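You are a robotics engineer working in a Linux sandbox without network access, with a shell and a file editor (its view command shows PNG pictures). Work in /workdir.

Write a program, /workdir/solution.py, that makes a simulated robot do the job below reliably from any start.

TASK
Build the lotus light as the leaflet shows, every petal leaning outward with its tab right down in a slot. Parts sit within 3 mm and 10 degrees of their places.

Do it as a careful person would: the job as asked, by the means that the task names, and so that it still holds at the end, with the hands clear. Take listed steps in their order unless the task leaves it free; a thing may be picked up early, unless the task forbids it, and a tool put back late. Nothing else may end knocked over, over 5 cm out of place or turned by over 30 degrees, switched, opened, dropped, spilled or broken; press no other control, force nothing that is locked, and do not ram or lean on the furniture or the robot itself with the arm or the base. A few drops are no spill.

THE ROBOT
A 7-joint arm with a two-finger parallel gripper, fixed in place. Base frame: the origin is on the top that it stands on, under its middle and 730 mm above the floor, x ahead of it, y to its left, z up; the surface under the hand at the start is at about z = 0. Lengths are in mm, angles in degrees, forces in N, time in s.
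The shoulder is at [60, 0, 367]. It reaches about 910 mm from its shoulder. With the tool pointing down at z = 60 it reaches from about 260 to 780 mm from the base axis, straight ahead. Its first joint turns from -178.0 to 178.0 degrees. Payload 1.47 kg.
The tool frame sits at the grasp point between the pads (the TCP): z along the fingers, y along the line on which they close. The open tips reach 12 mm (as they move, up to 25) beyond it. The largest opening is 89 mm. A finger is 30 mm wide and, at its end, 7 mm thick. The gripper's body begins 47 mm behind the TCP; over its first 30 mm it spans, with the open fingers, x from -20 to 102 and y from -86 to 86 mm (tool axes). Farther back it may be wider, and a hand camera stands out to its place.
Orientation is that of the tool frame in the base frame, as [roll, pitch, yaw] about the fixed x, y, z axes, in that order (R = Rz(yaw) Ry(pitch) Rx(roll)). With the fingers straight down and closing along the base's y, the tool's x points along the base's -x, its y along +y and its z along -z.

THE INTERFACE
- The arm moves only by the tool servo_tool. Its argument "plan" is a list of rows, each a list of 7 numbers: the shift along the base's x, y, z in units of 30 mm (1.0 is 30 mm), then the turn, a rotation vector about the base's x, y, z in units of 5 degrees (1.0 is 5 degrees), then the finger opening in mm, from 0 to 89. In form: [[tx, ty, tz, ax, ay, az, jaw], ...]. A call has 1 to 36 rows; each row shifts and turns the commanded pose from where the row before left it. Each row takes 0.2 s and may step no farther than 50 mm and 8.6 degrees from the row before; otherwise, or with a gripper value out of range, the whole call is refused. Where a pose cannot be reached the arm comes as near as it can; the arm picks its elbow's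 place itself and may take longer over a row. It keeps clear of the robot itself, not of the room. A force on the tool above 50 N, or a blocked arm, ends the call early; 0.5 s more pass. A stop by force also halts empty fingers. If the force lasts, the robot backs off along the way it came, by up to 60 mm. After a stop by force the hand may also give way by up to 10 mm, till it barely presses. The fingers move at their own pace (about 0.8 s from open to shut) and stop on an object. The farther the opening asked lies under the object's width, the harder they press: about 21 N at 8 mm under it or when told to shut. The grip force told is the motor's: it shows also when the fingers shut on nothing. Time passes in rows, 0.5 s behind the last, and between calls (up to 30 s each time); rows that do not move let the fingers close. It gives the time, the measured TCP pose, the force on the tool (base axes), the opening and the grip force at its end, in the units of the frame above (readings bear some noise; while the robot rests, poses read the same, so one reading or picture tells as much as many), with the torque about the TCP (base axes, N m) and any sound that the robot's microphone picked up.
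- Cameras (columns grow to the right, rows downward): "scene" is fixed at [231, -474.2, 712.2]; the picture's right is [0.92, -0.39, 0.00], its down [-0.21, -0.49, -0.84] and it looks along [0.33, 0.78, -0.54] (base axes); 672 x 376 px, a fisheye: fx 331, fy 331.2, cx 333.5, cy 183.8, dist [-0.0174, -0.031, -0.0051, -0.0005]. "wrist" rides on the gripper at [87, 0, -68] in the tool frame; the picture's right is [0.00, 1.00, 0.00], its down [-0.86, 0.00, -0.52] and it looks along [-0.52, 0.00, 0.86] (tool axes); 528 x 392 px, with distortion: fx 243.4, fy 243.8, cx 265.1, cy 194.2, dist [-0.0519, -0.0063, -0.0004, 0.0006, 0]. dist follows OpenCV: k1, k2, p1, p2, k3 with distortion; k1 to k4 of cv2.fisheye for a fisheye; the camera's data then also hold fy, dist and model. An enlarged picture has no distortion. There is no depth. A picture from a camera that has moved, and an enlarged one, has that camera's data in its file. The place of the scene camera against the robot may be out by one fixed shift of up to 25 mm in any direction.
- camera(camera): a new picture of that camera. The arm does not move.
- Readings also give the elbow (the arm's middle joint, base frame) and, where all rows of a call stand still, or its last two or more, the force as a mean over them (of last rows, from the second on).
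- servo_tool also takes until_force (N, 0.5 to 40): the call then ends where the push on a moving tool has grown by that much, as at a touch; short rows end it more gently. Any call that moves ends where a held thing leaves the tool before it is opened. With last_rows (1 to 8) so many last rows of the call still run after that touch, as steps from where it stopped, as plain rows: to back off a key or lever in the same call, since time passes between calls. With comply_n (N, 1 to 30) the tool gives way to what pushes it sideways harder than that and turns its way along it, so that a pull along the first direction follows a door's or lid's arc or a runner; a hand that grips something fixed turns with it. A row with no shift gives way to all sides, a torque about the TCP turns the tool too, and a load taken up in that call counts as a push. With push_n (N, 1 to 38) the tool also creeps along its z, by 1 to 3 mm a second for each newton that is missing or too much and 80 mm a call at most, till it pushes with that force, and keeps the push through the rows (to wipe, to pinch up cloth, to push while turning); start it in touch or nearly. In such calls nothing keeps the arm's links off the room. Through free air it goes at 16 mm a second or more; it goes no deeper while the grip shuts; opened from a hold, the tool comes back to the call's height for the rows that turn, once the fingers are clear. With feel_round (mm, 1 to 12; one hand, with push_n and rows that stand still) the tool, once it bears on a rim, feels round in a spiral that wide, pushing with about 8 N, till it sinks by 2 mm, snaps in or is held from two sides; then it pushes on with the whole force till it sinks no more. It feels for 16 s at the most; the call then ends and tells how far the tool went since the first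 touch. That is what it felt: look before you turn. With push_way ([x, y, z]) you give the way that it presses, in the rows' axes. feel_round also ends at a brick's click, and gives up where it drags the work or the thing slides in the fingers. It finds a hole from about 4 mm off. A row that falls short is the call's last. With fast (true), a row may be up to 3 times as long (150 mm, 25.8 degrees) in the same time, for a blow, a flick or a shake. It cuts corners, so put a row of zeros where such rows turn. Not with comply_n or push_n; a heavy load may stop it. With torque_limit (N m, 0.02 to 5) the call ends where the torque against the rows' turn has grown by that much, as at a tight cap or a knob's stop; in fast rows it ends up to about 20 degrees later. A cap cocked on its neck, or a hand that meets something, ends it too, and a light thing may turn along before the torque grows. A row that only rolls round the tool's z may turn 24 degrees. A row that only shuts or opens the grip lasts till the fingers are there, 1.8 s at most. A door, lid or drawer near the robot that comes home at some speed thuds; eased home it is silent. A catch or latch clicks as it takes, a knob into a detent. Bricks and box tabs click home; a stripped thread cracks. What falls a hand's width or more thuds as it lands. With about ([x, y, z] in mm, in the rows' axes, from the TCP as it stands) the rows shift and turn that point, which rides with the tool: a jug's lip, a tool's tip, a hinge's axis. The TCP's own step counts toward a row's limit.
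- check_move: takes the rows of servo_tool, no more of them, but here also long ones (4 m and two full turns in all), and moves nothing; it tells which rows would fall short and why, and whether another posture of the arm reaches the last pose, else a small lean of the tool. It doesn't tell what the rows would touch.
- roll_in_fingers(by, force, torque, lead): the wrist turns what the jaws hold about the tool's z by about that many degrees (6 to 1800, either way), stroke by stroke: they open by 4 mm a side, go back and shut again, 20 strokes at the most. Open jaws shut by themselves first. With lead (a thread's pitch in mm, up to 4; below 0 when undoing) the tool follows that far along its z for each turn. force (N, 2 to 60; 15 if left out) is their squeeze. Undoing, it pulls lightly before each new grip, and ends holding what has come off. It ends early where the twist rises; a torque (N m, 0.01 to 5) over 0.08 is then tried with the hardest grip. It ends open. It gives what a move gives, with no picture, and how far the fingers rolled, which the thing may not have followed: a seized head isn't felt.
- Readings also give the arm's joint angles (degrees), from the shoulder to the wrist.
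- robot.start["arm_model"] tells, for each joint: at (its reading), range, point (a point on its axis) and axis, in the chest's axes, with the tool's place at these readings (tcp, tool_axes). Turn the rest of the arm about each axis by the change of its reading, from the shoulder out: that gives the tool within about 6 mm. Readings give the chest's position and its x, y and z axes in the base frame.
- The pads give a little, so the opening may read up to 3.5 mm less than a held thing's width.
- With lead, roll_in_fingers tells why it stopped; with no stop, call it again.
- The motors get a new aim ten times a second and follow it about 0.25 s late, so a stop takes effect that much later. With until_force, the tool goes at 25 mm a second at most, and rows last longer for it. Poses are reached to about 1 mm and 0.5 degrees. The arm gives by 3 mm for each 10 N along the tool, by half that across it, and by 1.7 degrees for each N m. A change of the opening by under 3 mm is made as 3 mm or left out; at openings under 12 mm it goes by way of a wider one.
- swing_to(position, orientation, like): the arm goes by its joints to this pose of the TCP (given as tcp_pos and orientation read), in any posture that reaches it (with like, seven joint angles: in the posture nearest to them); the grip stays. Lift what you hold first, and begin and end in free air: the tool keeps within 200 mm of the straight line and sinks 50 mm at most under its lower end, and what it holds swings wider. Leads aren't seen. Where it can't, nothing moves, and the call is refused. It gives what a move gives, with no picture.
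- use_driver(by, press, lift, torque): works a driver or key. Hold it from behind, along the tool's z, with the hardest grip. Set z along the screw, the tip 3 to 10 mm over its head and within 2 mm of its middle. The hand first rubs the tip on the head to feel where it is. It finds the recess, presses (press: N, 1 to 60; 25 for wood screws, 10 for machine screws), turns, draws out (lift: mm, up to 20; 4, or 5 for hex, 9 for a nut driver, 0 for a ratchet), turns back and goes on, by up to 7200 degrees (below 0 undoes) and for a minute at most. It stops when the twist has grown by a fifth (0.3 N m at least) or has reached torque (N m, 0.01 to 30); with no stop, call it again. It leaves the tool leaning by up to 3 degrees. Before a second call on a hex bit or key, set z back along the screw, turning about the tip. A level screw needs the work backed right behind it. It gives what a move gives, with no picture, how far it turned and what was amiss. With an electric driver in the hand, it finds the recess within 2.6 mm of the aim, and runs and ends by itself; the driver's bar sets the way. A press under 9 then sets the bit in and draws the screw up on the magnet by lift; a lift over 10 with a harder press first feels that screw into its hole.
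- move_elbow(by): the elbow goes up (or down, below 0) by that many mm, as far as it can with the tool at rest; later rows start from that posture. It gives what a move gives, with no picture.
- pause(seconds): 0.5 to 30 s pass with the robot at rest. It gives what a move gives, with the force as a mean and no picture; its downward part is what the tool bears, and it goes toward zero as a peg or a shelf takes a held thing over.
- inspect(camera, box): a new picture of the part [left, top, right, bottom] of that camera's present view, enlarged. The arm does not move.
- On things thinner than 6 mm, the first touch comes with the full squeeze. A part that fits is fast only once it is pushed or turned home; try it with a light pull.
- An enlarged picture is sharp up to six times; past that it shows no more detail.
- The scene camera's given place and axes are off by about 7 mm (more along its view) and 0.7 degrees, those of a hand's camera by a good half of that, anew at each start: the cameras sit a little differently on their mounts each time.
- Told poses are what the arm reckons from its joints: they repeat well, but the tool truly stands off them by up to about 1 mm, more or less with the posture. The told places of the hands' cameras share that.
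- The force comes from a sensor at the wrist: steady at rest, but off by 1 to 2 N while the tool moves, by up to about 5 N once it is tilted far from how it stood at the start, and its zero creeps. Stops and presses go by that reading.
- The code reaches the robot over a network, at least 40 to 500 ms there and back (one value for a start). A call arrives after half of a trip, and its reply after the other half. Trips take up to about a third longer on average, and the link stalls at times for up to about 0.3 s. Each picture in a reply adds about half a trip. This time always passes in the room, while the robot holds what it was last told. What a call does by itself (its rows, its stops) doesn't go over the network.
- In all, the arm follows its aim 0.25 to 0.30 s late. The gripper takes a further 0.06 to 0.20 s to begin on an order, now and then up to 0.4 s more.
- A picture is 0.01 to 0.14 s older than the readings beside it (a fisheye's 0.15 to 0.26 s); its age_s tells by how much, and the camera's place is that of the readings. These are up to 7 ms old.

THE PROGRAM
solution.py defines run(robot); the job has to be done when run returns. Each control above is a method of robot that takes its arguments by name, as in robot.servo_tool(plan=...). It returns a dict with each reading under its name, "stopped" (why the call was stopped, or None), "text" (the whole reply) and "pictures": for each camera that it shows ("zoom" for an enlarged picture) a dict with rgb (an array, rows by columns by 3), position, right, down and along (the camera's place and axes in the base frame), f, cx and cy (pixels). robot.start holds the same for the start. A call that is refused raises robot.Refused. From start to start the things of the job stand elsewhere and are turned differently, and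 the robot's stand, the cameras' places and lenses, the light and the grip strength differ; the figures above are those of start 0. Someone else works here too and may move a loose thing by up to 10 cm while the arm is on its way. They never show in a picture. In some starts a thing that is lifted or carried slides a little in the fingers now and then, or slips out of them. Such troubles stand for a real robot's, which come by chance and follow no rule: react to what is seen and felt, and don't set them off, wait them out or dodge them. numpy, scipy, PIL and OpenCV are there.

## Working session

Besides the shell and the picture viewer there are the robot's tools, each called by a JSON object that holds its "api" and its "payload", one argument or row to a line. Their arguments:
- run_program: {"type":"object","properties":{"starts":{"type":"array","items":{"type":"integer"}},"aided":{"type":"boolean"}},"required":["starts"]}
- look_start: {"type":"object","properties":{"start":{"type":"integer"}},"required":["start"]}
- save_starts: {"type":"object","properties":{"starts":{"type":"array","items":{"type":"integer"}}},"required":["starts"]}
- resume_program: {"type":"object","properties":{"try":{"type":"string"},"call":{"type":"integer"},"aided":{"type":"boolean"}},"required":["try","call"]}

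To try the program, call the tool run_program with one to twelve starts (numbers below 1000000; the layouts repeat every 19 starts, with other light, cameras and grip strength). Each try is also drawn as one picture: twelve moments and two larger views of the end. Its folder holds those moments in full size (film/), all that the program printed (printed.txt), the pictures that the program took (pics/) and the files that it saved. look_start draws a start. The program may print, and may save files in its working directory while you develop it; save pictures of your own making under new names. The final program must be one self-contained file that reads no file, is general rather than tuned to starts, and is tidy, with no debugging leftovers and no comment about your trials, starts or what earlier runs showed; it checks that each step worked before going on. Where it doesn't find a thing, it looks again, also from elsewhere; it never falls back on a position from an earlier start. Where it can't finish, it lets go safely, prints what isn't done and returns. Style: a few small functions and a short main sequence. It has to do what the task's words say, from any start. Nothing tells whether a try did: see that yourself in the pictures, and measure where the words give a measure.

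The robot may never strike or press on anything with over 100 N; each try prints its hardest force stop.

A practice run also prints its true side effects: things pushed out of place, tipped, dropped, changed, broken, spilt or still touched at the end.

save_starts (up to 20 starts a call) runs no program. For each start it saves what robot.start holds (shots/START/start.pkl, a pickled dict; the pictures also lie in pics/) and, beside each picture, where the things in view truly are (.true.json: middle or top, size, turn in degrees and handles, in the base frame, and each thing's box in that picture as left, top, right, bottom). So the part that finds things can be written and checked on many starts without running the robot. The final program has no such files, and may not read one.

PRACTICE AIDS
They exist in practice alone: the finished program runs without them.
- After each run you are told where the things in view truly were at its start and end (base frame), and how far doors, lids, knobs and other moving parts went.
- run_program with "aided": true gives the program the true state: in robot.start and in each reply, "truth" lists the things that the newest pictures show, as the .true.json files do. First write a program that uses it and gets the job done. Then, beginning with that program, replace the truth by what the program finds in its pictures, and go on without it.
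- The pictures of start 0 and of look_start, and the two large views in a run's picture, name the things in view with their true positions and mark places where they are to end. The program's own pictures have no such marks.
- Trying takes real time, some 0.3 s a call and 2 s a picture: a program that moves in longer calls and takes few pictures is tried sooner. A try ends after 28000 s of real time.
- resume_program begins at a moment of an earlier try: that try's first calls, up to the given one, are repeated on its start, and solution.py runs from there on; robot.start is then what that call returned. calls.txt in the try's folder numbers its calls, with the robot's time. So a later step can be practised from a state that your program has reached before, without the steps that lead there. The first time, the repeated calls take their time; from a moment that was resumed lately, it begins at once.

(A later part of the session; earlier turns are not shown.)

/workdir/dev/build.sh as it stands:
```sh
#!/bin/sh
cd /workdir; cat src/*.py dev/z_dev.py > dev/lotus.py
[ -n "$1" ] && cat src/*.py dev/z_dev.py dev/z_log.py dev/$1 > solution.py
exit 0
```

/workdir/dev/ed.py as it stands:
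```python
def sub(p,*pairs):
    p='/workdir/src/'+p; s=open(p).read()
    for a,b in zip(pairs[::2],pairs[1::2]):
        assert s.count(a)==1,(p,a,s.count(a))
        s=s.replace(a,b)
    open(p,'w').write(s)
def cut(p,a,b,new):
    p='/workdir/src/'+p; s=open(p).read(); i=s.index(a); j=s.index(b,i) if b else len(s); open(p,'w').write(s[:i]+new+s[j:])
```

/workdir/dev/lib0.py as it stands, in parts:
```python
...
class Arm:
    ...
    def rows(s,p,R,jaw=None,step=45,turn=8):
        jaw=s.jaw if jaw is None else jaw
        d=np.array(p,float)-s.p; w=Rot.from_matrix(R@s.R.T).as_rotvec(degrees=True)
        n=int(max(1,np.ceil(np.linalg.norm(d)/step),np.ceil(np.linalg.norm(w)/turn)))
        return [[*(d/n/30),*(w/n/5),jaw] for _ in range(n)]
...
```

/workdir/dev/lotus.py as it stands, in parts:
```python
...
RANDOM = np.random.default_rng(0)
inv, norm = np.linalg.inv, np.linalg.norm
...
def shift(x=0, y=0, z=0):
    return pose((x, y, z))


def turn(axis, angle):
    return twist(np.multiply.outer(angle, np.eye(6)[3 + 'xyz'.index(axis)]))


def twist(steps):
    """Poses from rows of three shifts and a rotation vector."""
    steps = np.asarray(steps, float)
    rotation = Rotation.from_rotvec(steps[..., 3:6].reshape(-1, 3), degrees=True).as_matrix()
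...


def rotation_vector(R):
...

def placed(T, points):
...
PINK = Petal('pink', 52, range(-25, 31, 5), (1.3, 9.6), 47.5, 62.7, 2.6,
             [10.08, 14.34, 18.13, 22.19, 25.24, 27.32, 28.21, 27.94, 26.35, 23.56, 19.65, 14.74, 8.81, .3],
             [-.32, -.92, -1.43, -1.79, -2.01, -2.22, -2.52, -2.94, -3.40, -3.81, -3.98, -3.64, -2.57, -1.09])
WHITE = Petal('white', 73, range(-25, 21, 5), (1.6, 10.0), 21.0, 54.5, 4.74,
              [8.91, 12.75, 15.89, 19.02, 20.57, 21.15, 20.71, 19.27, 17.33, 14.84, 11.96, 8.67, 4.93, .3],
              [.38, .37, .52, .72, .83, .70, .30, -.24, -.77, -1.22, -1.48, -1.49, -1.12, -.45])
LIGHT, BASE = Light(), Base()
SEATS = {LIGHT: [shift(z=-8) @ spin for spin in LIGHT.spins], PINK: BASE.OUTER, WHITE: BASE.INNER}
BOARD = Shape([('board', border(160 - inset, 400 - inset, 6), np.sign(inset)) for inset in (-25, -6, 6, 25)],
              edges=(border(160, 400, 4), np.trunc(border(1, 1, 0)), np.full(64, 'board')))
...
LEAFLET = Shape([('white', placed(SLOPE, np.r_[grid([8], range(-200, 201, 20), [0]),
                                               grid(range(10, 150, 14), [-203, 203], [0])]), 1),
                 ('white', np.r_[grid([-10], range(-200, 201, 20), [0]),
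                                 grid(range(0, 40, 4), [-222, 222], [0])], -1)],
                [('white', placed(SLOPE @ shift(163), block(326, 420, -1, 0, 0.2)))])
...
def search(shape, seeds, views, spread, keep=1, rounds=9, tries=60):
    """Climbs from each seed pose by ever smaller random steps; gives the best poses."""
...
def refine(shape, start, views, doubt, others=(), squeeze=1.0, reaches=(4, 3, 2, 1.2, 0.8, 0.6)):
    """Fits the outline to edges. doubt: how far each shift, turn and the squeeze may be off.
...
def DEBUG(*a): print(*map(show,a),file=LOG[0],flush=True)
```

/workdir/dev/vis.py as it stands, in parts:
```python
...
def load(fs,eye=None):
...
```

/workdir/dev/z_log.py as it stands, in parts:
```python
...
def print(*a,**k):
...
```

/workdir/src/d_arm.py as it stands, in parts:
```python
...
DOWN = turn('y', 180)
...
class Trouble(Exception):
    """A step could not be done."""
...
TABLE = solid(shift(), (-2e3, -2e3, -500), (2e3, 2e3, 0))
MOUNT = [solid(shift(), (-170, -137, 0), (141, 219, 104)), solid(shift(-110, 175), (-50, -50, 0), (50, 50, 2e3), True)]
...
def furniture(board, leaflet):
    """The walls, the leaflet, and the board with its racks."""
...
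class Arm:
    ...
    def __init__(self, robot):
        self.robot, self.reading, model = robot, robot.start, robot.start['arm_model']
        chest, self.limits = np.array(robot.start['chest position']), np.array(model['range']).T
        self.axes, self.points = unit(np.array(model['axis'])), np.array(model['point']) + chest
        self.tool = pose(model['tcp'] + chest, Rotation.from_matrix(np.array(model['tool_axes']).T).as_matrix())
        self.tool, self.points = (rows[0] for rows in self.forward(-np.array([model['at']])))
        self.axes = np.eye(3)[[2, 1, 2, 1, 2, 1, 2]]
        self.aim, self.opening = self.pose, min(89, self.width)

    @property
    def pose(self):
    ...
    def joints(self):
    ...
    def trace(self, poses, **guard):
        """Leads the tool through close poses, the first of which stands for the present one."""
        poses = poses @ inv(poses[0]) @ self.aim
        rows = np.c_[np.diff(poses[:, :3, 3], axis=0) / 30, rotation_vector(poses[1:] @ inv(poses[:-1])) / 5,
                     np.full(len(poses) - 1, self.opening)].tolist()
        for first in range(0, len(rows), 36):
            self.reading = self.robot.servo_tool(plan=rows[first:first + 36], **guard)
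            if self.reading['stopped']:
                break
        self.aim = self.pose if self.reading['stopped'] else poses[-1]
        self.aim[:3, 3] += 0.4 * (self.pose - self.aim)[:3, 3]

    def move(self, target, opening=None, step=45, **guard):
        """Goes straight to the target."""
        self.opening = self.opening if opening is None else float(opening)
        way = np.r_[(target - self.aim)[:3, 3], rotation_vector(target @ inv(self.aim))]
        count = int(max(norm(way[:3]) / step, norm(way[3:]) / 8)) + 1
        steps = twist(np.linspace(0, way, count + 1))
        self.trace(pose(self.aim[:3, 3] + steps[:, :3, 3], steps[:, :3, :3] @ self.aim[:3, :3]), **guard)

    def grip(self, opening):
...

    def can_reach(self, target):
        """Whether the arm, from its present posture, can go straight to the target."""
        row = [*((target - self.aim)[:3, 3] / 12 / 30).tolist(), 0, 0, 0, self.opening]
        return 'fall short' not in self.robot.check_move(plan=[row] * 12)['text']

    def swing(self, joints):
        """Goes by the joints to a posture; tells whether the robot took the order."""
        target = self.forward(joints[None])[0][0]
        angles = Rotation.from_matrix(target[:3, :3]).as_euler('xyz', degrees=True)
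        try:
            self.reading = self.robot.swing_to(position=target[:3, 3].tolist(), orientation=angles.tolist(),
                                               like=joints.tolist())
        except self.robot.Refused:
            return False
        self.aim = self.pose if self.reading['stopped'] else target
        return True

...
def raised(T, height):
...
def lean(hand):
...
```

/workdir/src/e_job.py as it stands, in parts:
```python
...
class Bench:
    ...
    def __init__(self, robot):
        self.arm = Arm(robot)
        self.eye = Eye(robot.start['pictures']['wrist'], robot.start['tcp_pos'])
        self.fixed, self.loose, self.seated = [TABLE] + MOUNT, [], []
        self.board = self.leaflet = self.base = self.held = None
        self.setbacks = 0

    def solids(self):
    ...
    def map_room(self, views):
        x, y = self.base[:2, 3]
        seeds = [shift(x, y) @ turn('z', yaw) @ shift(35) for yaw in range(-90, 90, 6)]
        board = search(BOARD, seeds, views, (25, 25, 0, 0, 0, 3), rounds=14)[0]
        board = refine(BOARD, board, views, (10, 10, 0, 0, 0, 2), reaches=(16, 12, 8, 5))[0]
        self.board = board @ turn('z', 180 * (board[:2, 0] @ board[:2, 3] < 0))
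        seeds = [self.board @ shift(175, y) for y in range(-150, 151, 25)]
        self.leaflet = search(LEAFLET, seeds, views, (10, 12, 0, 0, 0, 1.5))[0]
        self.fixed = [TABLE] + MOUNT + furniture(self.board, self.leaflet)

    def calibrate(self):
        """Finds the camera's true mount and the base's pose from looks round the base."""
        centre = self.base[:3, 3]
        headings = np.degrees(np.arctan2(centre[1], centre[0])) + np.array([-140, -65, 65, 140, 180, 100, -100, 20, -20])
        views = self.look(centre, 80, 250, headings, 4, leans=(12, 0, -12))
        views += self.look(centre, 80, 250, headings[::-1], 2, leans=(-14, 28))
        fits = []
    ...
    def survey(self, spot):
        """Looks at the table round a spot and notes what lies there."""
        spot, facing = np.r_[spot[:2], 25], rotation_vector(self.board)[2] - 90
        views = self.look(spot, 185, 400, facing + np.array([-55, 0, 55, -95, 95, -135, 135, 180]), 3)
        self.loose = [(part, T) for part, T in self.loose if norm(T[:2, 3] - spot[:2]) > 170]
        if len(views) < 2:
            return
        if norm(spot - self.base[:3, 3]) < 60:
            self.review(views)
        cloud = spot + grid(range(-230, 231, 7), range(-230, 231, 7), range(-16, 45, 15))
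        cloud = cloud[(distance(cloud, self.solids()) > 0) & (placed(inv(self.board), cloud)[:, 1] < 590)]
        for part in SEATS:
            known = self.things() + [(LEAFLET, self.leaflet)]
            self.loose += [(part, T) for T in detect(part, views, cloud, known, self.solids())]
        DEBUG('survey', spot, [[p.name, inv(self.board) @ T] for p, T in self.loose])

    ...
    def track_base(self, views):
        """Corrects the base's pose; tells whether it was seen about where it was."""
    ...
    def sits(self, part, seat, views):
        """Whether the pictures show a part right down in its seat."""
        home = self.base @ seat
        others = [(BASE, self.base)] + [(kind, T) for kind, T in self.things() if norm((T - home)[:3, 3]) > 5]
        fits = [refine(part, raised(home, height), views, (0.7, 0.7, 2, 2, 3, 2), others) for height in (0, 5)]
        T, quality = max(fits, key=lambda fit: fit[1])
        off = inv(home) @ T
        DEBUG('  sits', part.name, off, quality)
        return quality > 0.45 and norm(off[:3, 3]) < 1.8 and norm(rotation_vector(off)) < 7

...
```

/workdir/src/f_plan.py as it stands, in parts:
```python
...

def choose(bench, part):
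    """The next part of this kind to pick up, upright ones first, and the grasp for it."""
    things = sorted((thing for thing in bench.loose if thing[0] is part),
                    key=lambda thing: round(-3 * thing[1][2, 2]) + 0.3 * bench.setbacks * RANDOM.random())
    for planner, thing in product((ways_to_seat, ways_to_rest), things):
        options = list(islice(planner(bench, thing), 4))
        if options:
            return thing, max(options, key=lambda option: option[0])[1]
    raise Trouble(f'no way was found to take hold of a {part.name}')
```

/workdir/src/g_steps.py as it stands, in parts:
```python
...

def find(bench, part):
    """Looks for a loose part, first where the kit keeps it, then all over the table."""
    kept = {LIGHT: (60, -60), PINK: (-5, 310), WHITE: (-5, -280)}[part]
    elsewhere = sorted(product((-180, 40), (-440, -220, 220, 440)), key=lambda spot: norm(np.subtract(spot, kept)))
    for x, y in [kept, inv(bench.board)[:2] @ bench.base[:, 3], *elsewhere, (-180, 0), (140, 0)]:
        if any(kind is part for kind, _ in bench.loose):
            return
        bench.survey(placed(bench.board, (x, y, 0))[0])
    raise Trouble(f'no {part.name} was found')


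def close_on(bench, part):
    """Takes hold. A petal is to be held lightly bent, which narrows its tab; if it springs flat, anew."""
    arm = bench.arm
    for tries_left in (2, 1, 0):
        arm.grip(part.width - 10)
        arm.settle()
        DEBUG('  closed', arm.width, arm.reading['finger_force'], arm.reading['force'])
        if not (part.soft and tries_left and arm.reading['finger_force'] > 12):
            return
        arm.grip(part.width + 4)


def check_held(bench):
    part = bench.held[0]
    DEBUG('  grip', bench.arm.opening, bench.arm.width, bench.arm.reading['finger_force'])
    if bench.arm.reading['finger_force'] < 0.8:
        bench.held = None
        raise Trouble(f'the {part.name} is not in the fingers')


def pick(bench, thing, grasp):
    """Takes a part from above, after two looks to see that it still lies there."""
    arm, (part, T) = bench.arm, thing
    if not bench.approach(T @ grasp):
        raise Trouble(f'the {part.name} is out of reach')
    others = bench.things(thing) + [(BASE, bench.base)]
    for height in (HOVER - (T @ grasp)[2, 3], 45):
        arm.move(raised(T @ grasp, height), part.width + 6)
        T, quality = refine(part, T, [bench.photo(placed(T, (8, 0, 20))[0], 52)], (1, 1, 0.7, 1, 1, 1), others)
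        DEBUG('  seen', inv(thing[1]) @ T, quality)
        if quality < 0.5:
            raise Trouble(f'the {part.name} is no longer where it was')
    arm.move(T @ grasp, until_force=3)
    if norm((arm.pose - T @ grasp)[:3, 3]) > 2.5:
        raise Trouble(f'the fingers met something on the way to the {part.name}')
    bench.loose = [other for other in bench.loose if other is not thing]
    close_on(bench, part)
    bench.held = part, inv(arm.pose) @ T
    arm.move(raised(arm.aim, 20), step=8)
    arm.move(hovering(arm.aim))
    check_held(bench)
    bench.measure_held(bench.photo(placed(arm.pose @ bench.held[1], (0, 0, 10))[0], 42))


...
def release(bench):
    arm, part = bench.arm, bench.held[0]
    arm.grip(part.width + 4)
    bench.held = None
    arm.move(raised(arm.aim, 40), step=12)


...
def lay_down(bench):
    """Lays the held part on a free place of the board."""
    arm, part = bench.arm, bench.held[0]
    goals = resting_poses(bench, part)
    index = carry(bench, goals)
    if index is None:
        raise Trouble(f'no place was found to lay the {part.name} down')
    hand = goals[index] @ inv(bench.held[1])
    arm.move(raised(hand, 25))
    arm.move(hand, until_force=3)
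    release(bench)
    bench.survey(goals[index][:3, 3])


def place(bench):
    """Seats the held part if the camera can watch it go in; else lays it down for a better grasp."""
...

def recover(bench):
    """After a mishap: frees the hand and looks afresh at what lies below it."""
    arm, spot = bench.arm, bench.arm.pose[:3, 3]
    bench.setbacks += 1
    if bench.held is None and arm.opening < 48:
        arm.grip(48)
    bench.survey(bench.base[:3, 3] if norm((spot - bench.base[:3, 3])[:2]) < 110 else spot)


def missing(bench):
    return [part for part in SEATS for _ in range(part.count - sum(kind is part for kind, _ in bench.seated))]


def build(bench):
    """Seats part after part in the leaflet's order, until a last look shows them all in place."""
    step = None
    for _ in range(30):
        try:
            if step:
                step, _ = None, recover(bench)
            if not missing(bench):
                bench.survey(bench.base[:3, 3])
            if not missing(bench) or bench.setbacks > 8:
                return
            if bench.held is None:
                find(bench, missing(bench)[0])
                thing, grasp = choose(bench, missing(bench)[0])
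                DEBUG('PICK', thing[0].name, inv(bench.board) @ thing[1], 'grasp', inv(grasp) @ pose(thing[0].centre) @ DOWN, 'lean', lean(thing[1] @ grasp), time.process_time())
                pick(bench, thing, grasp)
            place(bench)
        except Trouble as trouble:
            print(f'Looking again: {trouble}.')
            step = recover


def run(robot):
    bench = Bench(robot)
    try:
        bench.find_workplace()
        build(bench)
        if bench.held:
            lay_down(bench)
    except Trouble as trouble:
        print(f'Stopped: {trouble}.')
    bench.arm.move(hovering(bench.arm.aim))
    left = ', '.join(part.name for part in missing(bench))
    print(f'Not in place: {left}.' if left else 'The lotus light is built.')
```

```bash
cd /workdir/dev; python - <<'E'
from ed import *
sub('d_arm.py',
'''        self.aim, self.opening = self.pose, min(89, self.width)
''','''        self.aim, self.opening, self.slip = self.pose, min(89, self.width), None
''',
'''            self.reading = self.robot.servo_tool(plan=rows[first:first + 36], **guard)
            if self.reading['stopped']:
                break
        self.aim = self.pose if self.reading['stopped'] else poses[-1]
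        self.aim[:3, 3] += 0.4 * (self.pose - self.aim)[:3, 3]

    def move(self, target, opening=None, step=45, **guard):
        """Goes straight to the target."""
        self.opening = self.opening if opening is None else float(opening)
        way = np.r_[(target - self.aim)[:3, 3], rotation_vector(target @ inv(self.aim))]
        count = int(max(norm(way[:3]) / step, norm(way[3:]) / 8)) + 1
        steps = twist(np.linspace(0, way, count + 1))
        self.trace(pose(self.aim[:3, 3] + steps[:, :3, 3], steps[:, :3, :3] @ self.aim[:3, :3]), **guard)
''','''            self.note(self.robot.servo_tool(plan=rows[first:first + 36], **guard), poses[-1])
            if self.reading['stopped']:
                break
        self.aim[:3, 3] += 0.4 * (self.pose - self.aim)[:3, 3]

    def note(self, reading, target):
        """Keeps the outcome of a move, and the place where a held thing seemed to slip."""
        self.reading = reading
        self.aim = self.pose if reading['stopped'] else target.copy()
        if self.slipped:
            self.slip = self.pose[:3, 3]

    @property
    def slipped(self):
        return 'left the tool' in (self.reading['stopped'] or '')

    def move(self, target, opening=None, step=45, **guard):
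        """Goes straight to the target."""
        self.opening = self.opening if opening is None else float(opening)
        for _ in range(3):
            way = np.r_[(target - self.aim)[:3, 3], rotation_vector(target @ inv(self.aim))]
            count = int(max(norm(way[:3]) / step, norm(way[3:]) / 8)) + 1
            steps = twist(np.linspace(0, way, count + 1))
            self.trace(pose(self.aim[:3, 3] + steps[:, :3, 3], steps[:, :3, :3] @ self.aim[:3, :3]), **guard)
            if not self.slipped:
                break
''',
'''    def can_reach(self, target):''','''    def load(self):
        """The downward force on the tool at rest."""
        self.reading = self.robot.pause(seconds=0.7)
        return -self.reading['mean force'][2]

    def can_reach(self, target):''',
'''            self.reading = self.robot.swing_to(position=target[:3, 3].tolist(), orientation=angles.tolist(),
                                               like=joints.tolist())
        except self.robot.Refused:
            return False
        self.aim = self.pose if self.reading['stopped'] else target
        return True''','''            self.note(self.robot.swing_to(position=target[:3, 3].tolist(), orientation=angles.tolist(),
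                                          like=joints.tolist()), target)
        except self.robot.Refused:
            return False
        return True''')
sub('e_job.py',
'''        self.board = self.leaflet = self.base = self.held = None
        self.setbacks = 0
''','''        self.board = self.leaflet = self.base = self.held = self.focus = None
        self.searched, self.setbacks = [], 0
''',
'''        self.loose = [(part, T) for part, T in self.loose if norm(T[:2, 3] - spot[:2]) > 170]
        if len(views) < 2:
            return
''','''        self.loose = [(part, T) for part, T in self.loose if norm(T[:2, 3] - spot[:2]) > 170]
        self.searched.append(spot)
        if len(views) < 2:
            return
        self.track_board(views)
''',
'''        board = refine(BOARD, board, views, (10, 10, 0, 0, 0, 2), reaches=(16, 12, 8, 5))[0]
        self.board = board @ turn('z', 180 * (board[:2, 0] @ board[:2, 3] < 0))
        seeds = [self.board @ shift(175, y) for y in range(-150, 151, 25)]
        self.leaflet = search(LEAFLET, seeds, views, (10, 12, 0, 0, 0, 1.5))[0]
        self.fixed = [TABLE] + MOUNT + furniture(self.board, self.leaflet)
''','''        self.board = board @ turn('z', 180 * (board[:2, 0] @ board[:2, 3] < 0))
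        seeds = [self.board @ shift(175, y) for y in range(-150, 151, 25)]
        self.leaflet = search(LEAFLET, seeds, views, (10, 12, 0, 0, 0, 1.5))[0]
        self.track_board(views, (10, 10, 0, 0, 0, 2))

    def track_board(self, views, doubt=(2, 2, 0, 0, 0, 0.3)):
        old=self.board
        self.board = refine(BOARD, self.board, views, doubt, reaches=(16, 12, 8, 5))[0]
        DEBUG('  board', inv(old) @ self.board)
        self.fixed = [TABLE] + MOUNT + furniture(self.board, self.leaflet)
''',
'norm(off[:3, 3]) < 1.8','norm(off[:3, 3]) < 2.2')
cut('f_plan.py','def choose(',None,'''def choose(bench, part):
    """The next part of this kind to pick up and the grasp for it; first those on the base, then upright ones."""
    def rank(thing):
        off_base = norm((thing[1] - bench.base)[:2, 3]) > 90
        return 6 * off_base + round(-3 * thing[1][2, 2]) + 0.3 * bench.setbacks * RANDOM.random()

    things = sorted((thing for thing in bench.loose if thing[0] is part), key=rank)
    for planner, thing in product((ways_to_seat, ways_to_rest), things):
        bench.focus = thing[1][:3, 3]
        options = list(islice(planner(bench, thing), 4))
        if options:
            return thing, max(options, key=lambda option: option[0])[1]
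    raise Trouble(f'no way was found to take hold of a {part.name}')
''')
cut('g_steps.py','def find(','def close_on','''def find(bench, part):
    """Looks for all loose parts of a kind, first where the kit keeps them, then all over the table."""
    kept = {LIGHT: (60, -60), PINK: (-5, 310), WHITE: (-5, -280)}[part]
    elsewhere = sorted(product((-180, 40), (-440, -220, 220, 440)), key=lambda spot: norm(np.subtract(spot, kept)))
    for x, y in [kept, inv(bench.board)[:2] @ bench.base[:, 3], *elsewhere, (-180, 0), (140, 0)]:
        spot = placed(bench.board, (x, y, 25))[0]
        known = sum(kind is part for kind, _ in bench.things())
        if known < part.count and all(norm(spot - other) > 60 for other in bench.searched):
            bench.survey(spot)
    if not any(kind is part for kind, _ in bench.loose):
        raise Trouble(f'no {part.name} was found')


''')
sub('g_steps.py',
'''        bench.held = None
        raise Trouble(f'the {part.name} is not in the fingers')
''','''        bench.held = None
        bench.focus = bench.arm.pose[:3, 3] if bench.arm.slip is None else bench.arm.slip
        raise Trouble(f'the {part.name} is not in the fingers')


def draw_out(bench, unloaded):
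    """Lifts the gripped part a little. A tab that sticks in its slot would take the board along."""
    arm, part, start = bench.arm, bench.held[0], bench.arm.aim
    arm.move(raised(start, 18), step=3)
    DEBUG('  load', arm.load() - unloaded)
    if arm.load() - unloaded > 1.2:
        arm.move(start, step=2)
        release(bench)
        raise Trouble(f'the {part.name} did not come free')
''',
'''    arm.move(T @ grasp, until_force=3)
''','''    unloaded = arm.load()
    arm.move(T @ grasp, until_force=3)
''',
'''    bench.held = part, inv(arm.pose) @ T
    arm.move(raised(arm.aim, 20), step=8)
''','''    bench.held, arm.slip = (part, inv(arm.pose) @ T), None
    draw_out(bench, unloaded)
''',
'''    arm, part = bench.arm, bench.held[0]
    if not bench.track_base([bench.photo''','''    arm, part = bench.arm, bench.held[0]
    bench.focus = bench.base[:3, 3]
    if not bench.track_base([bench.photo''',
'''    if index is None:
        lay_down(bench)
    else:''','''    if index is None:
        bench.setbacks += 1
        lay_down(bench)
    else:''')
cut('g_steps.py','def recover(','def run(','''def recover(bench):
    """After a mishap: frees the hand and looks afresh at the place of the work."""
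    bench.setbacks, bench.searched = bench.setbacks + 1, []
    if bench.held is None and bench.arm.opening < 48:
        bench.arm.grip(48)
    with suppress(Trouble):
        bench.survey(bench.base[:3, 3] if norm((bench.focus - bench.base[:3, 3])[:2]) < 110 else bench.focus)


def missing(bench):
    return [part for part in SEATS for _ in range(part.count - sum(kind is part for kind, _ in bench.seated))]


def build(bench):
    """Seats part after part in the leaflet's order, until a last look shows them all in place."""
    bench.focus = bench.base[:3, 3]
    for _ in range(50):
        if not missing(bench) or bench.setbacks > 9:
            return
        try:
            if bench.held is None:
                find(bench, missing(bench)[0])
                thing, grasp = choose(bench, missing(bench)[0])
                DEBUG('PICK', thing[0].name, inv(bench.board) @ thing[1], 'grasp', inv(grasp) @ pose(thing[0].centre) @ DOWN, 'lean', lean(thing[1] @ grasp), time.process_time())
                pick(bench, thing, grasp)
            place(bench)
            if not missing(bench):
                bench.survey(bench.base[:3, 3])
        except Trouble as trouble:
            print(f'Looking again: {trouble}.')
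            recover(bench)


''')
E
./build.sh z_full.py
cat > lg.sh <<'E'
#!/bin/sh
# brief log
for r in "$@"; do for d in /workdir/runs/$r*; do echo "== $d"; grep "!!\|PICK\|^place\|SWING True\|short by.*\(blocked\|50 N\|above\)" $d/log.txt | cut -c1-170; done; done
E
chmod +x lg.sh
```

```text
(no output)
```

{"api": "run_program", "payload": {
  "starts": [9,15,0]
}}

```text
start 9: the program ran to its end; ended at 867 s after 519 calls; force stops 0; side effects: none; picture: runs/027_start9/film.png
truly, at the start (base frame, mm): electric tea light middle [440.0, -120.0, 25.0], turned -164.0 degrees; pink lotus petal middle [224.0, 247.0, 40.0], turned -90.0 degrees; pink lotus petal middle [314.0, 247.0, 40.0], turned -90.0 degrees; pink lotus petal middle [404.0, 247.0, 40.0], turned -90.0 degrees; pink lotus petal middle [269.0, 137.0, 40.0], turned -90.0 degrees; pink lotus petal middle [359.0, 137.0, 40.0], turned -90.0 degrees; white lotus petal middle [224.0, -440.0, 45.0], turned -90.0 degrees; white lotus petal middle [314.0, -440.0, 45.0], turned -90.0 degrees; white lotus petal middle [404.0, -440.0, 45.0], turned -90.0 degrees; white lotus petal middle [269.0, -340.0, 45.0], turned -90.0 degrees; white lotus petal middle [359.0, -340.0, 45.0], turned -90.0 degrees; lotus base middle [289.0, -100.0, 16.0], turned -90.0 degrees; lotus project board middle [324.0, -100.0, 11.0], turned -90.0 degrees; lotus leaflet middle [589.0, -100.0, 133.0], turned -90.0 degrees
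truly, at the end (base frame, mm): electric tea light middle [289.0, -99.0, 37.0], turned -94.0 degrees; pink lotus petal middle [351.0, -143.0, 44.0], turned -36.0 degrees; pink lotus petal middle [266.0, -171.0, 44.0], turned -108.0 degrees; pink lotus petal middle [214.0, -99.0, 44.0], turned -180.0 degrees; pink lotus petal middle [351.0, -54.0, 44.0], turned 36.0 degrees; pink lotus petal middle [266.0, -27.0, 44.0], turned 108.0 degrees; white lotus petal middle [332.0, -99.0, 50.0], turned 0.0 degrees; white lotus petal middle [303.0, -58.0, 49.0], turned 72.0 degrees; white lotus petal middle [255.0, -74.0, 49.0], turned 144.0 degrees; white lotus petal middle [303.0, -139.0, 49.0], turned -72.0 degrees; white lotus petal middle [255.0, -124.0, 49.0], turned -144.0 degrees; lotus base middle [289.0, -99.0, 16.0], turned -90.0 degrees; lotus project board middle [324.0, -100.0, 11.0], turned -90.0 degrees; lotus leaflet middle [589.0, -100.0, 133.0], turned -90.0 degrees
The lotus light is built.

start 15: the program ran to its end; ended at 693 s after 554 calls; force stops 0; side effects: none; picture: runs/027_start15/film.png
truly, at the start (base frame, mm): electric tea light middle [415.0, -145.0, 25.0], turned 139.0 degrees; pink lotus petal middle [224.0, 247.0, 40.0], turned -90.0 degrees; pink lotus petal middle [314.0, 247.0, 40.0], turned -90.0 degrees; pink lotus petal middle [404.0, 247.0, 40.0], turned -90.0 degrees; pink lotus petal middle [269.0, 137.0, 40.0], turned -90.0 degrees; pink lotus petal middle [359.0, 137.0, 40.0], turned -90.0 degrees; white lotus petal middle [224.0, -440.0, 45.0], turned -90.0 degrees; white lotus petal middle [314.0, -440.0, 45.0], turned -90.0 degrees; white lotus petal middle [404.0, -440.0, 45.0], turned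 -90.0 degrees; white lotus petal middle [269.0, -340.0, 45.0], turned -90.0 degrees; white lotus petal middle [359.0, -340.0, 45.0], turned -90.0 degrees; lotus base middle [289.0, -100.0, 16.0], turned -90.0 degrees; lotus project board middle [324.0, -100.0, 11.0], turned -90.0 degrees
truly, at the end (base frame, mm): electric tea light middle [290.0, -100.0, 37.0], turned 142.0 degrees; pink lotus petal middle [352.0, -144.0, 44.0], turned -36.0 degrees; pink lotus petal middle [267.0, -172.0, 44.0], turned -108.0 degrees; pink lotus petal middle [214.0, -100.0, 44.0], turned -180.0 degrees; pink lotus petal middle [352.0, -55.0, 44.0], turned 36.0 degrees; pink lotus petal middle [267.0, -27.0, 44.0], turned 108.0 degrees; white lotus petal middle [333.0, -99.0, 49.0], turned 0.0 degrees; white lotus petal middle [304.0, -59.0, 49.0], turned 72.0 degrees; white lotus petal middle [256.0, -74.0, 49.0], turned 145.0 degrees; white lotus petal middle [304.0, -140.0, 49.0], turned -72.0 degrees; white lotus petal middle [256.0, -125.0, 49.0], turned -144.0 degrees; lotus base middle [290.0, -100.0, 16.0], turned -90.0 degrees; lotus project board middle [324.0, -100.0, 11.0], turned -90.0 degrees; lotus leaflet middle [597.0, -93.0, 133.0], turned -91.0 degrees
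The lotus light is built.

start 0: the program ran to its end; ended at 1886 s after 1099 calls; force stops 0; side effects: none; picture: runs/027_start0/film.png
truly, at the start (base frame, mm): electric tea light middle [407.0, -196.0, 25.0], turned -118.0 degrees; pink lotus petal middle [404.0, 297.0, 40.0], turned -90.0 degrees; pink lotus petal middle [269.0, 187.0, 40.0], turned -90.0 degrees; pink lotus petal middle [359.0, 187.0, 40.0], turned -90.0 degrees; white lotus petal middle [224.0, -390.0, 45.0], turned -90.0 degrees; white lotus petal middle [314.0, -390.0, 45.0], turned -90.0 degrees; white lotus petal middle [505.0, -340.0, 6.0], turned 44.0 degrees; white lotus petal middle [269.0, -290.0, 45.0], turned -90.0 degrees; white lotus petal middle [359.0, -290.0, 45.0], turned -90.0 degrees; lotus leaflet middle [589.0, -50.0, 133.0], turned -90.0 degrees; lotus project board middle [324.0, -50.0, 11.0], turned -90.0 degrees; lotus base middle [289.0, -50.0, 16.0], turned -90.0 degrees
truly, at the end (base frame, mm): electric tea light middle [288.0, -50.0, 37.0], turned -61.0 degrees; pink lotus petal middle [350.0, -94.0, 44.0], turned -36.0 degrees; pink lotus petal middle [265.0, -122.0, 44.0], turned -108.0 degrees; pink lotus petal middle [350.0, -5.0, 44.0], turned 36.0 degrees; pink lotus petal middle [212.0, -50.0, 44.0], turned -180.0 degrees; pink lotus petal middle [264.0, 22.0, 44.0], turned 108.0 degrees; white lotus petal middle [331.0, -50.0, 49.0], turned 0.0 degrees; white lotus petal middle [302.0, -9.0, 49.0], turned 72.0 degrees; white lotus petal middle [253.0, -25.0, 49.0], turned 144.0 degrees; white lotus petal middle [302.0, -91.0, 49.0], turned -72.0 degrees; white lotus petal middle [254.0, -75.0, 49.0], turned -144.0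 degrees; lotus base middle [288.0, -50.0, 16.0], turned -90.0 degrees; lotus project board middle [324.0, -50.0, 11.0], turned -90.0 degrees; lotus leaflet middle [589.0, -50.0, 133.0], turned -90.0 degrees
Looking again: the pink petal did not go into its seat.
Looking again: the pink petal did not go into its seat.
Looking again: no way was found to take hold of a white petal.
Looking again: the white petal does not sit right.
Looking again: no way was found to take hold of a white petal.
Looking again: no way was found to take hold of a white petal.
Looking again: no way was found to take hold of a white petal.
Looking again: no way was found to take hold of a white petal.
Looking again: no way was found to take hold of a white petal.
Looking again: no way was found to take hold of a white petal.
Not in place: white petal.
```

```bash
cd /workdir; dev/lg.sh 027_start0; grep "load" runs/027_start*/log.txt | awk '{print $3}' | tr '\n' ' '; echo; grep "sits" runs/027_start0/log.txt | tail -40 | cut -c1-100
```

```text
== /workdir/runs/027_start0
PICK tea light [  82.36 -146.41    4.93]<[14.4  0.6 -1.9] grasp [-5.    0.   18.06]<[-150.   -0.    0.] lean 1.96 3.04
place tea light -0.11 True 0
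PICK pink petal [-100.33  369.38   21.53]<[-89.3   1.4   0.9] grasp [-5.   0.  12.5]<[ 0. -5.  0.] lean 6.49 8.72
place pink petal -3.30 True 0
PICK pink petal [-55.99 259.49  21.27]<[-89.8   1.1  -0. ] grasp [-5.   0.  12.5]<[ 0. -5.  0.] lean 6.07 9.68
place pink petal -3.52 True 0
!! Looking again: the pink petal did not go into its seat.
place pink petal -1.51 True 0
!! Looking again: the pink petal did not go into its seat.
place pink petal 6.85 True None
PICK pink petal [ 75.78 369.53  20.82]<[-90.   -0.1   0.3] grasp [-5.   0.  12.5]<[0. 5. 0.] lean 5.14 21.40
place pink petal 7.47 True 0
PICK pink petal [-14.29 369.41  20.94]<[-89.9  -0.2  -0.1] grasp [-5.   0.  12.5]<[ 0. -5.  0.] lean 4.81 22.87
place pink petal -3.40 True 0
PICK pink petal [ 30.8  260.28  21.14]<[-90.1   1.2   0.1] grasp [-5.   0.  12.5]<[ 0. -5.  0.] lean 6.20 23.66
place pink petal -4.61 True 0
PICK pink petal [106.37  94.08  14.83]<[100.2  52.5  -0.3] grasp [-12.   0.  17.]<[ 0. 15.  0.] lean 37.46 24.53
place pink petal 14.93 True 0
PICK white petal [ -99.99 -329.36   21.71]<[-89.1   3.1   0.6] grasp [-5.    0.   14.62]<[ 0. -5.  0.] lean 8.14 27.10
place white petal -3.99 True 0
PICK white petal [ -55.03 -231.23   21.65]<[-89.2   0.9  -0.2] grasp [ 6.    0.   14.62]<[0. 0. 0.] lean 0.98 28.64
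place white petal 0.78 True 0
PICK white petal [ -10.24 -330.02   21.66]<[-89.3   2.8   0.6] grasp [ 6.    0.   14.62]<[0. 5. 0.] lean 2.25 29.77
place white petal 5.93 True 0
PICK white petal [  35.06 -231.36   21.57]<[-88.9   1.1   0.3] grasp [ 6.    0.   14.62]<[0. 0. 0.] lean 1.14 31.19
place white petal 0.56 True 0
!! Looking again: no way was found to take hold of a white petal.
PICK white petal [ 162.04 -307.52   10.87]<[49.4 78.3  6.2] grasp [ 6.    0.   20.62]<[ 0. 80.  0.] lean 2.05 39.03
place white petal 77.03 False None
PICK white petal [108.2   22.22  11.6 ]<[94.3 73.7 -0.3] grasp [-12.     0.    19.12]<[ 0. 15.  0.] lean 58.67 42.40
place white petal 15.06 True None
PICK white petal [105.49  93.51  10.78]<[101.4  73.6   1.8] grasp [-12.     0.    20.62]<[ 0. 20.  0.] lean 53.60 45.14
place white petal 19.88 True 0
!! Looking again: the white petal does not sit right.
!! Looking again: no way was found to take hold of a white petal.
!! Looking again: no way was found to take hold of a white petal.
!! Looking again: no way was found to take hold of a white petal.
!! Looking again: no way was found to take hold of a white petal.
!! Looking again: no way was found to take hold of a white petal.
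!! Looking again: no way was found to take hold of a white petal.
!! Not in place: white petal.
0.19 0.21 0.12 0.16 0.20 0.11 0.02 0.22 0.14 0.05 0.21 0.24 0.03 0.00 0.35 0.30 0.57 0.42 0.16 0.20 0.19 -0.01 -0.15 0.03 -0.07 -0.02 0.06 0.54 0.10 0.15 0.36 0.60 0.11 0.13 0.06 -0.41 0.12 0.40 0.43 -0.35 
  sits tea light [0.5  0.26 1.06]<[ 0.4  0.2 -0.1] 0.88
  sits pink petal [ 0.75 -0.08  0.02]<[0.1 1.5 0.3] 0.84
  sits tea light [-0.2  -0.23  0.51]<[-0.   1.5 -1. ] 0.78
  sits pink petal [-0.41  0.09  1.57]<[ 0.5  1.6 -0.1] 0.75
  sits tea light [-0.53 -0.02  0.04]<[-0.   1.8 -0.4] 0.76
  sits pink petal [ 0.25 -0.29  0.53]<[ 0.2  1.4 -0.7] 0.73
  sits pink petal [ 0.84 -0.04 -0.17]<[0.2 1.6 0.7] 0.80
  sits pink petal [0.52 0.14 0.27]<[0.4 2.  0.4] 0.85
  sits pink petal [0.32 0.29 0.52]<[-0.1  2.9  0.2] 0.88
  sits pink petal [0.67 0.33 0.15]<[0.3 2.  0.6] 0.84
  sits white petal [0.36 0.25 1.21]<[ 0.  1. -0.] 0.74
  sits white petal [-0.    0.46  0.88]<[0.4 0.3 0.1] 0.89
  sits white petal [-0.16 -0.44  0.84]<[-0.5  0.6  0.1] 0.79
  sits white petal [0.17 0.34 0.82]<[-0.  -0.3 -0.1] 0.83
```

```bash
cd /workdir; grep -n "" runs/027_start0/log.txt | grep -v "detect" | awk -F: '1' | sed -n '/place pink petal -3.52/,/place pink petal 6.85/p' | grep "foot\|move\|held\|!!\|grip" | cut -c1-140 | head -70; echo; sed -n '/place white petal 19.88/,$p' runs/027_start0/log.txt | head -50 | cut -c1-200
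```

```text
154:  grip 46.42 55.60 21.00
156:  held [-0.02  0.09  0.04]<[-0.1  0.  -0.1] 0.76 55.60 21.00
158:  foot [ 0.42 -0.14 13.76]<[ 0.2  0.2 -0.1] [0.20 -0.10 -0.40]
159:  grip 46.42 55.60 20.70
161:  held [-1.2   0.07  1.16]<[0.  2.9 0.3] 0.66 55.60 20.70
163:  foot [-2.34  0.1   3.98]<[0.2 3.1 0.2] [0.20 -0.30 -0.20]
164:  grip 46.42 55.60 20.30
166:  held [-0.93  0.13  0.82]<[0.4 2.4 0.8] 0.65 55.60 20.30
168:  foot [-2.43 -0.1   3.7 ]<[0.6 2.5 0.8] [0.10 0.00 -0.10]
169:  grip 46.42 55.60 20.40
171:  held [ 2.42 -0.29 -2.13]<[-0.  -5.4 -0.7] 0.62 55.60 20.40
173:  foot [ 3.49 -0.62  0.51]<[ 0.  -5.3 -0.5] [0.20 -0.20 -0.40]
174:  move 230.60 short by [-0.97 -0.53  5.03] stopped in row 3: the force on the tool changed by as much as was aske []
175:  grip 46.42 55.60 20.80
177:  held [-2.77  0.23  2.93]<[-0.2  6.8  0.1] 0.66 55.60 20.80
179:  foot [-1.97  0.19  2.76]<[-0.3  3.4 -0.3] [0.50 -0.40 -0.10]
180:  grip 46.42 55.60 20.90
182:  held [ 1.36 -0.07 -1.14]<[-0.  -2.7 -0.1] 0.66 55.60 20.90
184:  foot [ 1.09 -0.41 12.68]<[ 0.2 -2.4 -0.3] [0.30 -0.30 -0.40]
185:  grip 46.42 55.60 21.20
187:  held [ 1.25 -0.1  -1.15]<[-0.1 -2.8 -0.2] 0.65 55.60 21.20
189:  foot [ 1.78 -0.75  1.44]<[ 0.1 -2.6 -0.6] [0.50 0.00 0.00]
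190:  grip 46.42 55.60 21.50
192:  held [-1.49  0.01  1.5 ]<[-0.1  3.7 -0.1] 0.65 55.60 21.50
194:  foot [-2.45  0.85  3.91]<[-0.   3.7 -0. ] [0.50 -0.40 -0.30]
195:  grip 46.42 55.60 20.90
197:  held [ 1.64  0.03 -1.5 ]<[-0.1 -3.8 -0.1] 0.64 55.60 20.90
199:  foot [1.89 0.01 1.23]<[-0.1 -3.6 -0.2] [0.30 -0.30 -0.20]
200:  move 240.20 short by [-1.59 -0.48  4.78] stopped in row 3: the force on the tool changed by as much as was aske []
201:  grip 46.42 55.60 21.00
203:  held [-1.4  -0.01  1.42]<[0.2 3.4 0.2] 0.64 55.60 21.00
205:  foot [-1.23  0.52  1.32]<[0.  0.9 0.2] [0.40 -0.20 -0.50]
206:  grip 46.42 55.60 20.70
208:  held [ 1.18 -0.07 -1.05]<[ 0.1 -2.6 -0. ] 0.74 55.60 20.70
210:  foot [ 1.3  -0.49 12.41]<[ 0.2 -2.  -0.2] [0.30 -0.30 -0.10]
211:  grip 46.42 55.60 20.80
213:  held [-1.76  0.11  1.72]<[-0.   4.2  0.1] 0.66 55.60 20.80
215:  foot [-2.8   0.25  4.69]<[0.1 4.5 0. ] [0.10 -0.10 -0.30]
216:  grip 46.42 55.60 20.70
218:  held [ 0.32  0.07 -0.33]<[ 0.1 -0.6  0.3] 0.63 55.60 20.70
220:  foot [0.42 0.03 2.49]<[ 0.2 -0.3  0.1] [0.40 0.10 0.00]
221:  move 248.20 short by [0.11 0.53 5.3 ] stopped in row 3: the force on the tool changed by as much as was aske []
222:  grip 46.42 55.60 21.10
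224:  held [ 1.45 -0.23 -1.3 ]<[ 0.  -3.4 -0.5] 0.62 55.60 21.10
226:  foot [ 2.87 -0.01  0.05]<[ 0.1 -3.6 -0.3] [0.30 0.00 -0.20]
227:!! Looking again: the pink petal did not go into its seat.
245:  grip 46.42 55.60 20.90
249:  grip 46.42 55.60 20.70
251:  held [-0.17  0.04  0.05]<[0.  0.1 0.1] 0.74 55.60 20.70
253:  foot [-0.42 -0.05 13.74]<[ 0.3  0.2 -0.2] [0.40 0.10 -0.10]
254:  grip 46.42 55.60 20.80
256:  held [-1.99  0.09  2.08]<[-0.2  4.8 -0.1] 0.65 55.60 20.80
258:  foot [-2.61  0.28  4.11]<[-0.4  4.6 -0.1] [0.30 0.20 -0.20]
259:  grip 46.42 55.60 21.20
261:  held [ 2.13 -0.08 -1.9 ]<[ 0.2 -4.4  0.1] 0.64 55.60 21.20
263:  foot [ 3.41 -0.9   0.71]<[ 0.1 -4.3 -0.1] [0.40 -0.10 -0.20]
264:  grip 46.42 55.60 21.20
266:  held [-2.39 -0.    2.39]<[-0.2  5.6 -0.2] 0.64 55.60 21.20
268:  foot [-3.14  0.49  5.15]<[-0.1  5.7 -0.1] [0.20 -0.10 0.00]
269:  move 297.40 short by [0.99 0.35 4.73] stopped in row 4: the force on the tool changed by as much as was aske []
270:  grip 46.42 55.60 21.20
272:  held [ 0.32  0.11 -0.33]<[ 0.2 -0.8  0.4] 0.65 55.60 21.20
274:  foot [-1.36 -0.1   1.42]<[0.2 2.2 0.5] [0.20 0.10 -0.40]
275:  grip 46.42 55.60 20.60
277:  held [ 1.3  -0.07 -1.1 ]<[-0.2 -2.9 -0.3] 0.70 55.60 20.60
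279:  foot [ 2.54  0.06 13.52]<[ 0.1 -3.4 -0.5] [0.40 -0.20 -0.40]
280:  grip 46.42 55.60 20.80
282:  held [-2.55  0.03  2.43]<[0.  5.8 0.1] 0.65 55.60 20.80
284:  foot [-3.32  0.14  5.02]<[-0.   5.2 -0. ] [0.30 0.00 -0.10]
285:  grip 46.42 55.60 21.20

place white petal 19.88 True 0
photo 169 886.30 [270.3 -36.1 190.3]<[ -35.6   19.8 -179.4]
  base [-0.59  0.6   0.11]<[0.2 0.  0. ] 0.77
  grip 32.30 34.00 3.90
photo 170 888.30 [269.3 -37.   98.1]<[ -35.1   20.1 -179.5]
  held [ 0.27 -0.11 -0.07]<[-0.4 -0.4 -0.1] 0.79 34.00 3.90
  base [0.25 0.2  0.04]<[-0.2  0.   0. ] 0.79
  foot [ 0.34  1.   14.33]<[-0.  -0.6 -0.1] [1.00 -1.20 0.10]
  grip 32.30 34.00 3.40
photo 171 889.80 [269.9 -35.7  86.3]<[ -35.1   19.6 -179.3]
  held [ 0.25  0.13 -0.14]<[ 0.  -0.2  0. ] 0.74 34.00 3.40
  base [ 0.25 -0.39 -0.05]<[-0.1  0.  -0. ] 0.65
  foot [ 0.69 -0.1   2.36]<[ 0.  -0.2 -0.2] [0.50 -1.10 0.30]
  move 891.50 short by [-0.02 -0.25  4.82] stopped in row 3: the force on the tool changed by as much as was aske []
  grip 32.30 34.00 3.70
photo 172 891.50 [270.3 -36.1  84.8]<[ -35.1   19.6 -179.3]
  held [0.51 0.15 0.12]<[ 0.3 -0.3  0.4] 0.73 34.00 3.70
  base [-0.11 -0.2  -0.  ]<[-0.  0. -0.] 0.75
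  foot [0.92 0.19 0.99]<[ 0.3 -0.5  0.2] [0.40 -1.20 -0.10]
  grip 32.30 34.00 3.50
photo 173 894.20 [269.9 -35.9  97.9]<[ -35.6   19.1 -179.2]
  held [-0.01 -0.01  0.16]<[-0.3  0.2  0. ] 0.81 34.00 3.50
  base [-0.12  0.39  0.05]<[0.1 0.  0. ] 0.81
  foot [ 0.46 -0.22 14.11]<[-0.5  0.2  0.1] [0.50 -1.10 0.10]
  grip 32.30 34.00 3.10
photo 174 895.70 [270.5 -36.2  86.4]<[ -35.    19.1 -179.2]
  held [ 0.06  0.01 -0.14]<[ 0.1  0.1 -0. ] 0.78 34.00 3.10
  base [ 0.09 -0.44 -0.04]<[-0.  0. -0.] 0.73
  foot [0.2  0.   2.52]<[0.1 0.3 0.1] [0.50 -1.20 0.20]
  move 897.40 short by [-1.18  0.59  5.08] stopped in row 3: the force on the tool changed by as much as was aske []
  grip 32.30 34.00 3.90
photo 175 897.40 [269.7 -36.   84.9]<[ -35.    19.1 -179.2]
  held [ 0.54  0.06 -0.15]<[ 0.2 -0.7  0.1] 0.73 34.00 3.90
  base [-0.04  0.64  0.03]<[-0.1  0.  -0. ] 0.69
  foot [1.07 0.24 0.83]<[ 0.4 -0.3  0.2] [0.50 -1.20 0.40]
  grip 32.30 34.00 3.30
photo 176 900.10 [270.  -37.   97.7]<[ -35.6   19.1 -179.2]
  held [ 0.12 -0.02 -0.  ]<[ 0.  -0.1  0. ] 0.81 34.00 3.30
  base [ 0.05 -0.4  -0.05]<[0. 0. 0.] 0.83
  foot [ 0.76  0.92 13.69]<[-0.2 -0.4  0.2] [0.20 -1.10 0.00]
  grip 32.30 34.00 3.60
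photo 177 901.60 [270.2 -36.8  86.5]<[ -35.5   18.7 -179.1]
  held [-0.08 -0.01 -0.05]<[-0.1  0.4 -0.1] 0.78 34.00 3.60
  base [ 0.1   0.04 -0.02]<[ 0.1  0.  -0. ] 0.74
  foot [0.05 0.51 2.38]<[-0.3  0.3  0. ] [0.30 -1.20 0.20]
  grip 32.30 34.00 3.40
photo 178 903.70 [272.  -36.3  79.7]<[ -35.1   19.1 -179.2]
  held [-0.66  0.01  0.26]<[0.3 1.6 0. ] 0.72 34.00 3.40
  base [ 0.22 -0.13 -0.02]<[-0.  0. -0.] 0.96
  foot [-1.67 -0.5  -4.06]<[0.4 1.5 0.2] [0.40 -1.10 0.20]
```

```bash
cd /workdir; sed -n 138,178p runs/027_start0/log.txt | grep "photo\|closed\|load\|held\|seen" | cut -c1-120; python dev/v.py 027_start0 36-39 ro 4
```

```text
photo 36 175.00 [267.2 189.2 104.3]<[  89.7   -5.5 -179.8]
  seen [ 1.62  1.46 -1.04]<[0.  0.1 0. ] 0.79
  closed 55.60 20.80 [0.40 -0.10 0.00]
  closed 55.60 20.90 [0.20 -2.80 1.90]
  closed 55.60 21.10 [0.60 -0.30 0.30]
  load 0.12
photo 37 205.10 [267.4 189.6 189.1]<[ 89.5  -6.3 179.9]
  held [-0.63  0.31  0.92]<[-1.1  1.6 -0.1] 0.78 55.60 20.70
photo 38 221.10 [347.9  -7.8 189.9]<[-143.5   -3.6  179.7]
photo 39 223.70 [347.4  -7.5  91.9]<[-143.5   -3.7  179.7]
  held [-0.02  0.09  0.04]<[-0.1  0.  -0.1] 0.76 55.60 21.00
photo 40 225.20 [346.6  -8.4  80.8]<[-143.5   -3.7  179.7]
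  held [-1.2   0.07  1.16]<[0.  2.9 0.3] 0.66 55.60 20.70
photo 41 226.80 [346.1  -8.8  80.8]<[-143.5   -0.7  179.9]
  held [-0.93  0.13  0.82]<[0.4 2.4 0.8] 0.65 55.60 20.30
photo 42 228.50 [346.   -8.7  80.5]<[-144.     1.7 -179.5]
  held [ 2.42 -0.29 -2.13]<[-0.  -5.4 -0.7] 0.62 55.60 20.40
photo 43 230.60 [346.2  -8.2  79.5]<[-144.1   -0.2 -179.6]
  held [-2.77  0.23  2.93]<[-0.2  6.8  0.1] 0.66 55.60 20.80
```

View /tmp/m1.png

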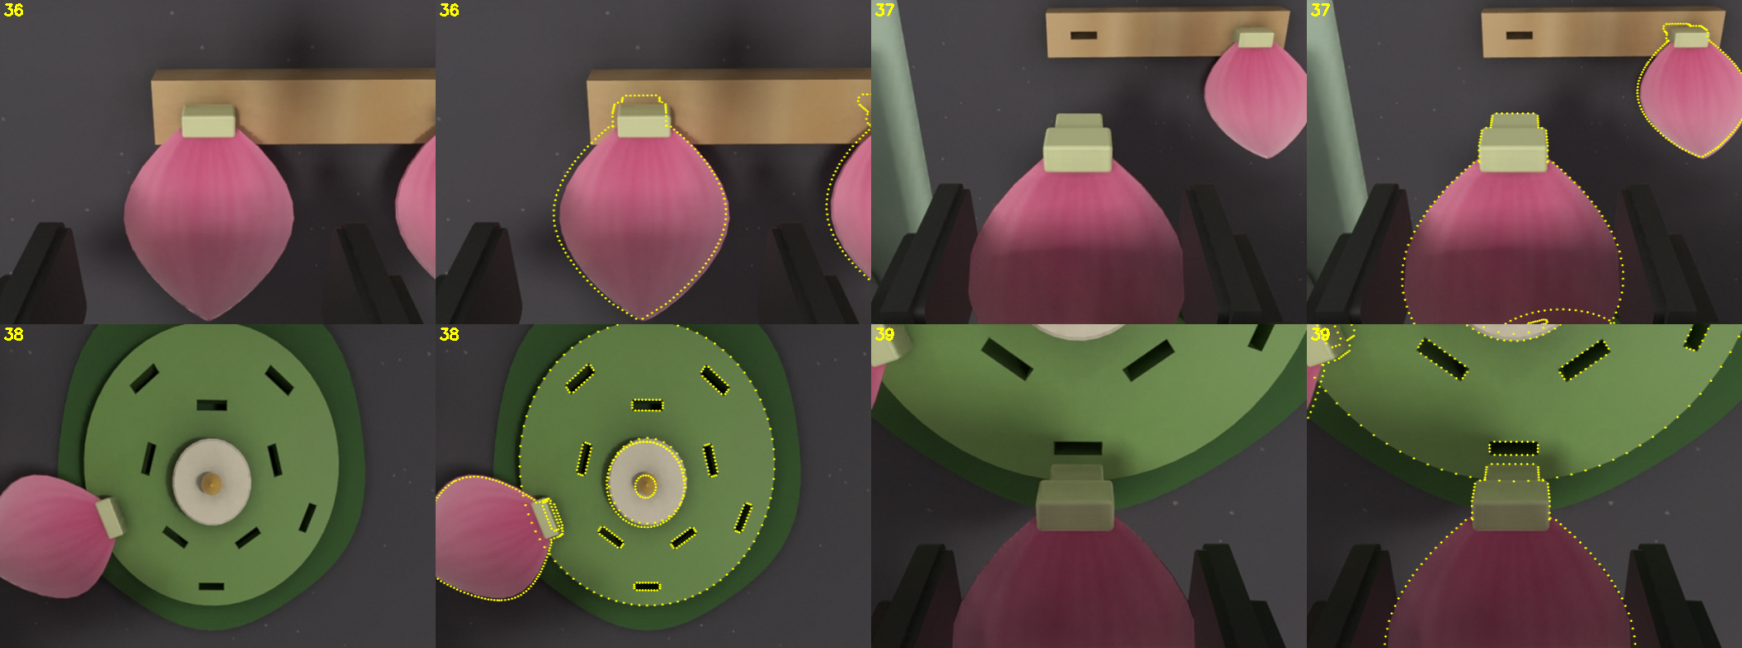

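```bash
cd /workdir; cat dev/t14.py; python dev/v.py 027_start0 40-43 ro 4
```

```text
from off import *
run=sys.argv[1]; tiles=[]
for k in map(int,sys.argv[2].split(',')):
    b=bench_of(run,k); v=b.view; part=b.held[0]; P=v.hand@b.held[1]
    n=bench_of(run,k+1); P=v.hand@n.held[1] if n.held else P
    sq=min(1,(v.width+1)/part.width); c=v.project(placed(P,(0,0,-2)))[0].astype(int); z=4; r=70
    im=cv2.resize(bgr(v)[max(c[1]-r,0):c[1]+r,c[0]-r:c[0]+r],None,fx=z,fy=z,interpolation=cv2.INTER_CUBIC); im=np.uint8(np.clip(im*1.5,0,255)); tiles.append(im.copy())
    for shape,T,col in ((part,P@np.diag([1,sq,1,1]),(0,255,255)),(BASE,n.base,(255,255,0))):
        for u in v.project(placed(T,shape.outline(placed(inv(T),v.pose[:3,3])[0])[0])):
            cv2.circle(im,tuple(int(a) for a in (u-[c[0]-r,max(c[1]-r,0)]+.5)*z),2,col,-1)
    tiles.append(im)
sheet(tiles,4,k=.8)
```

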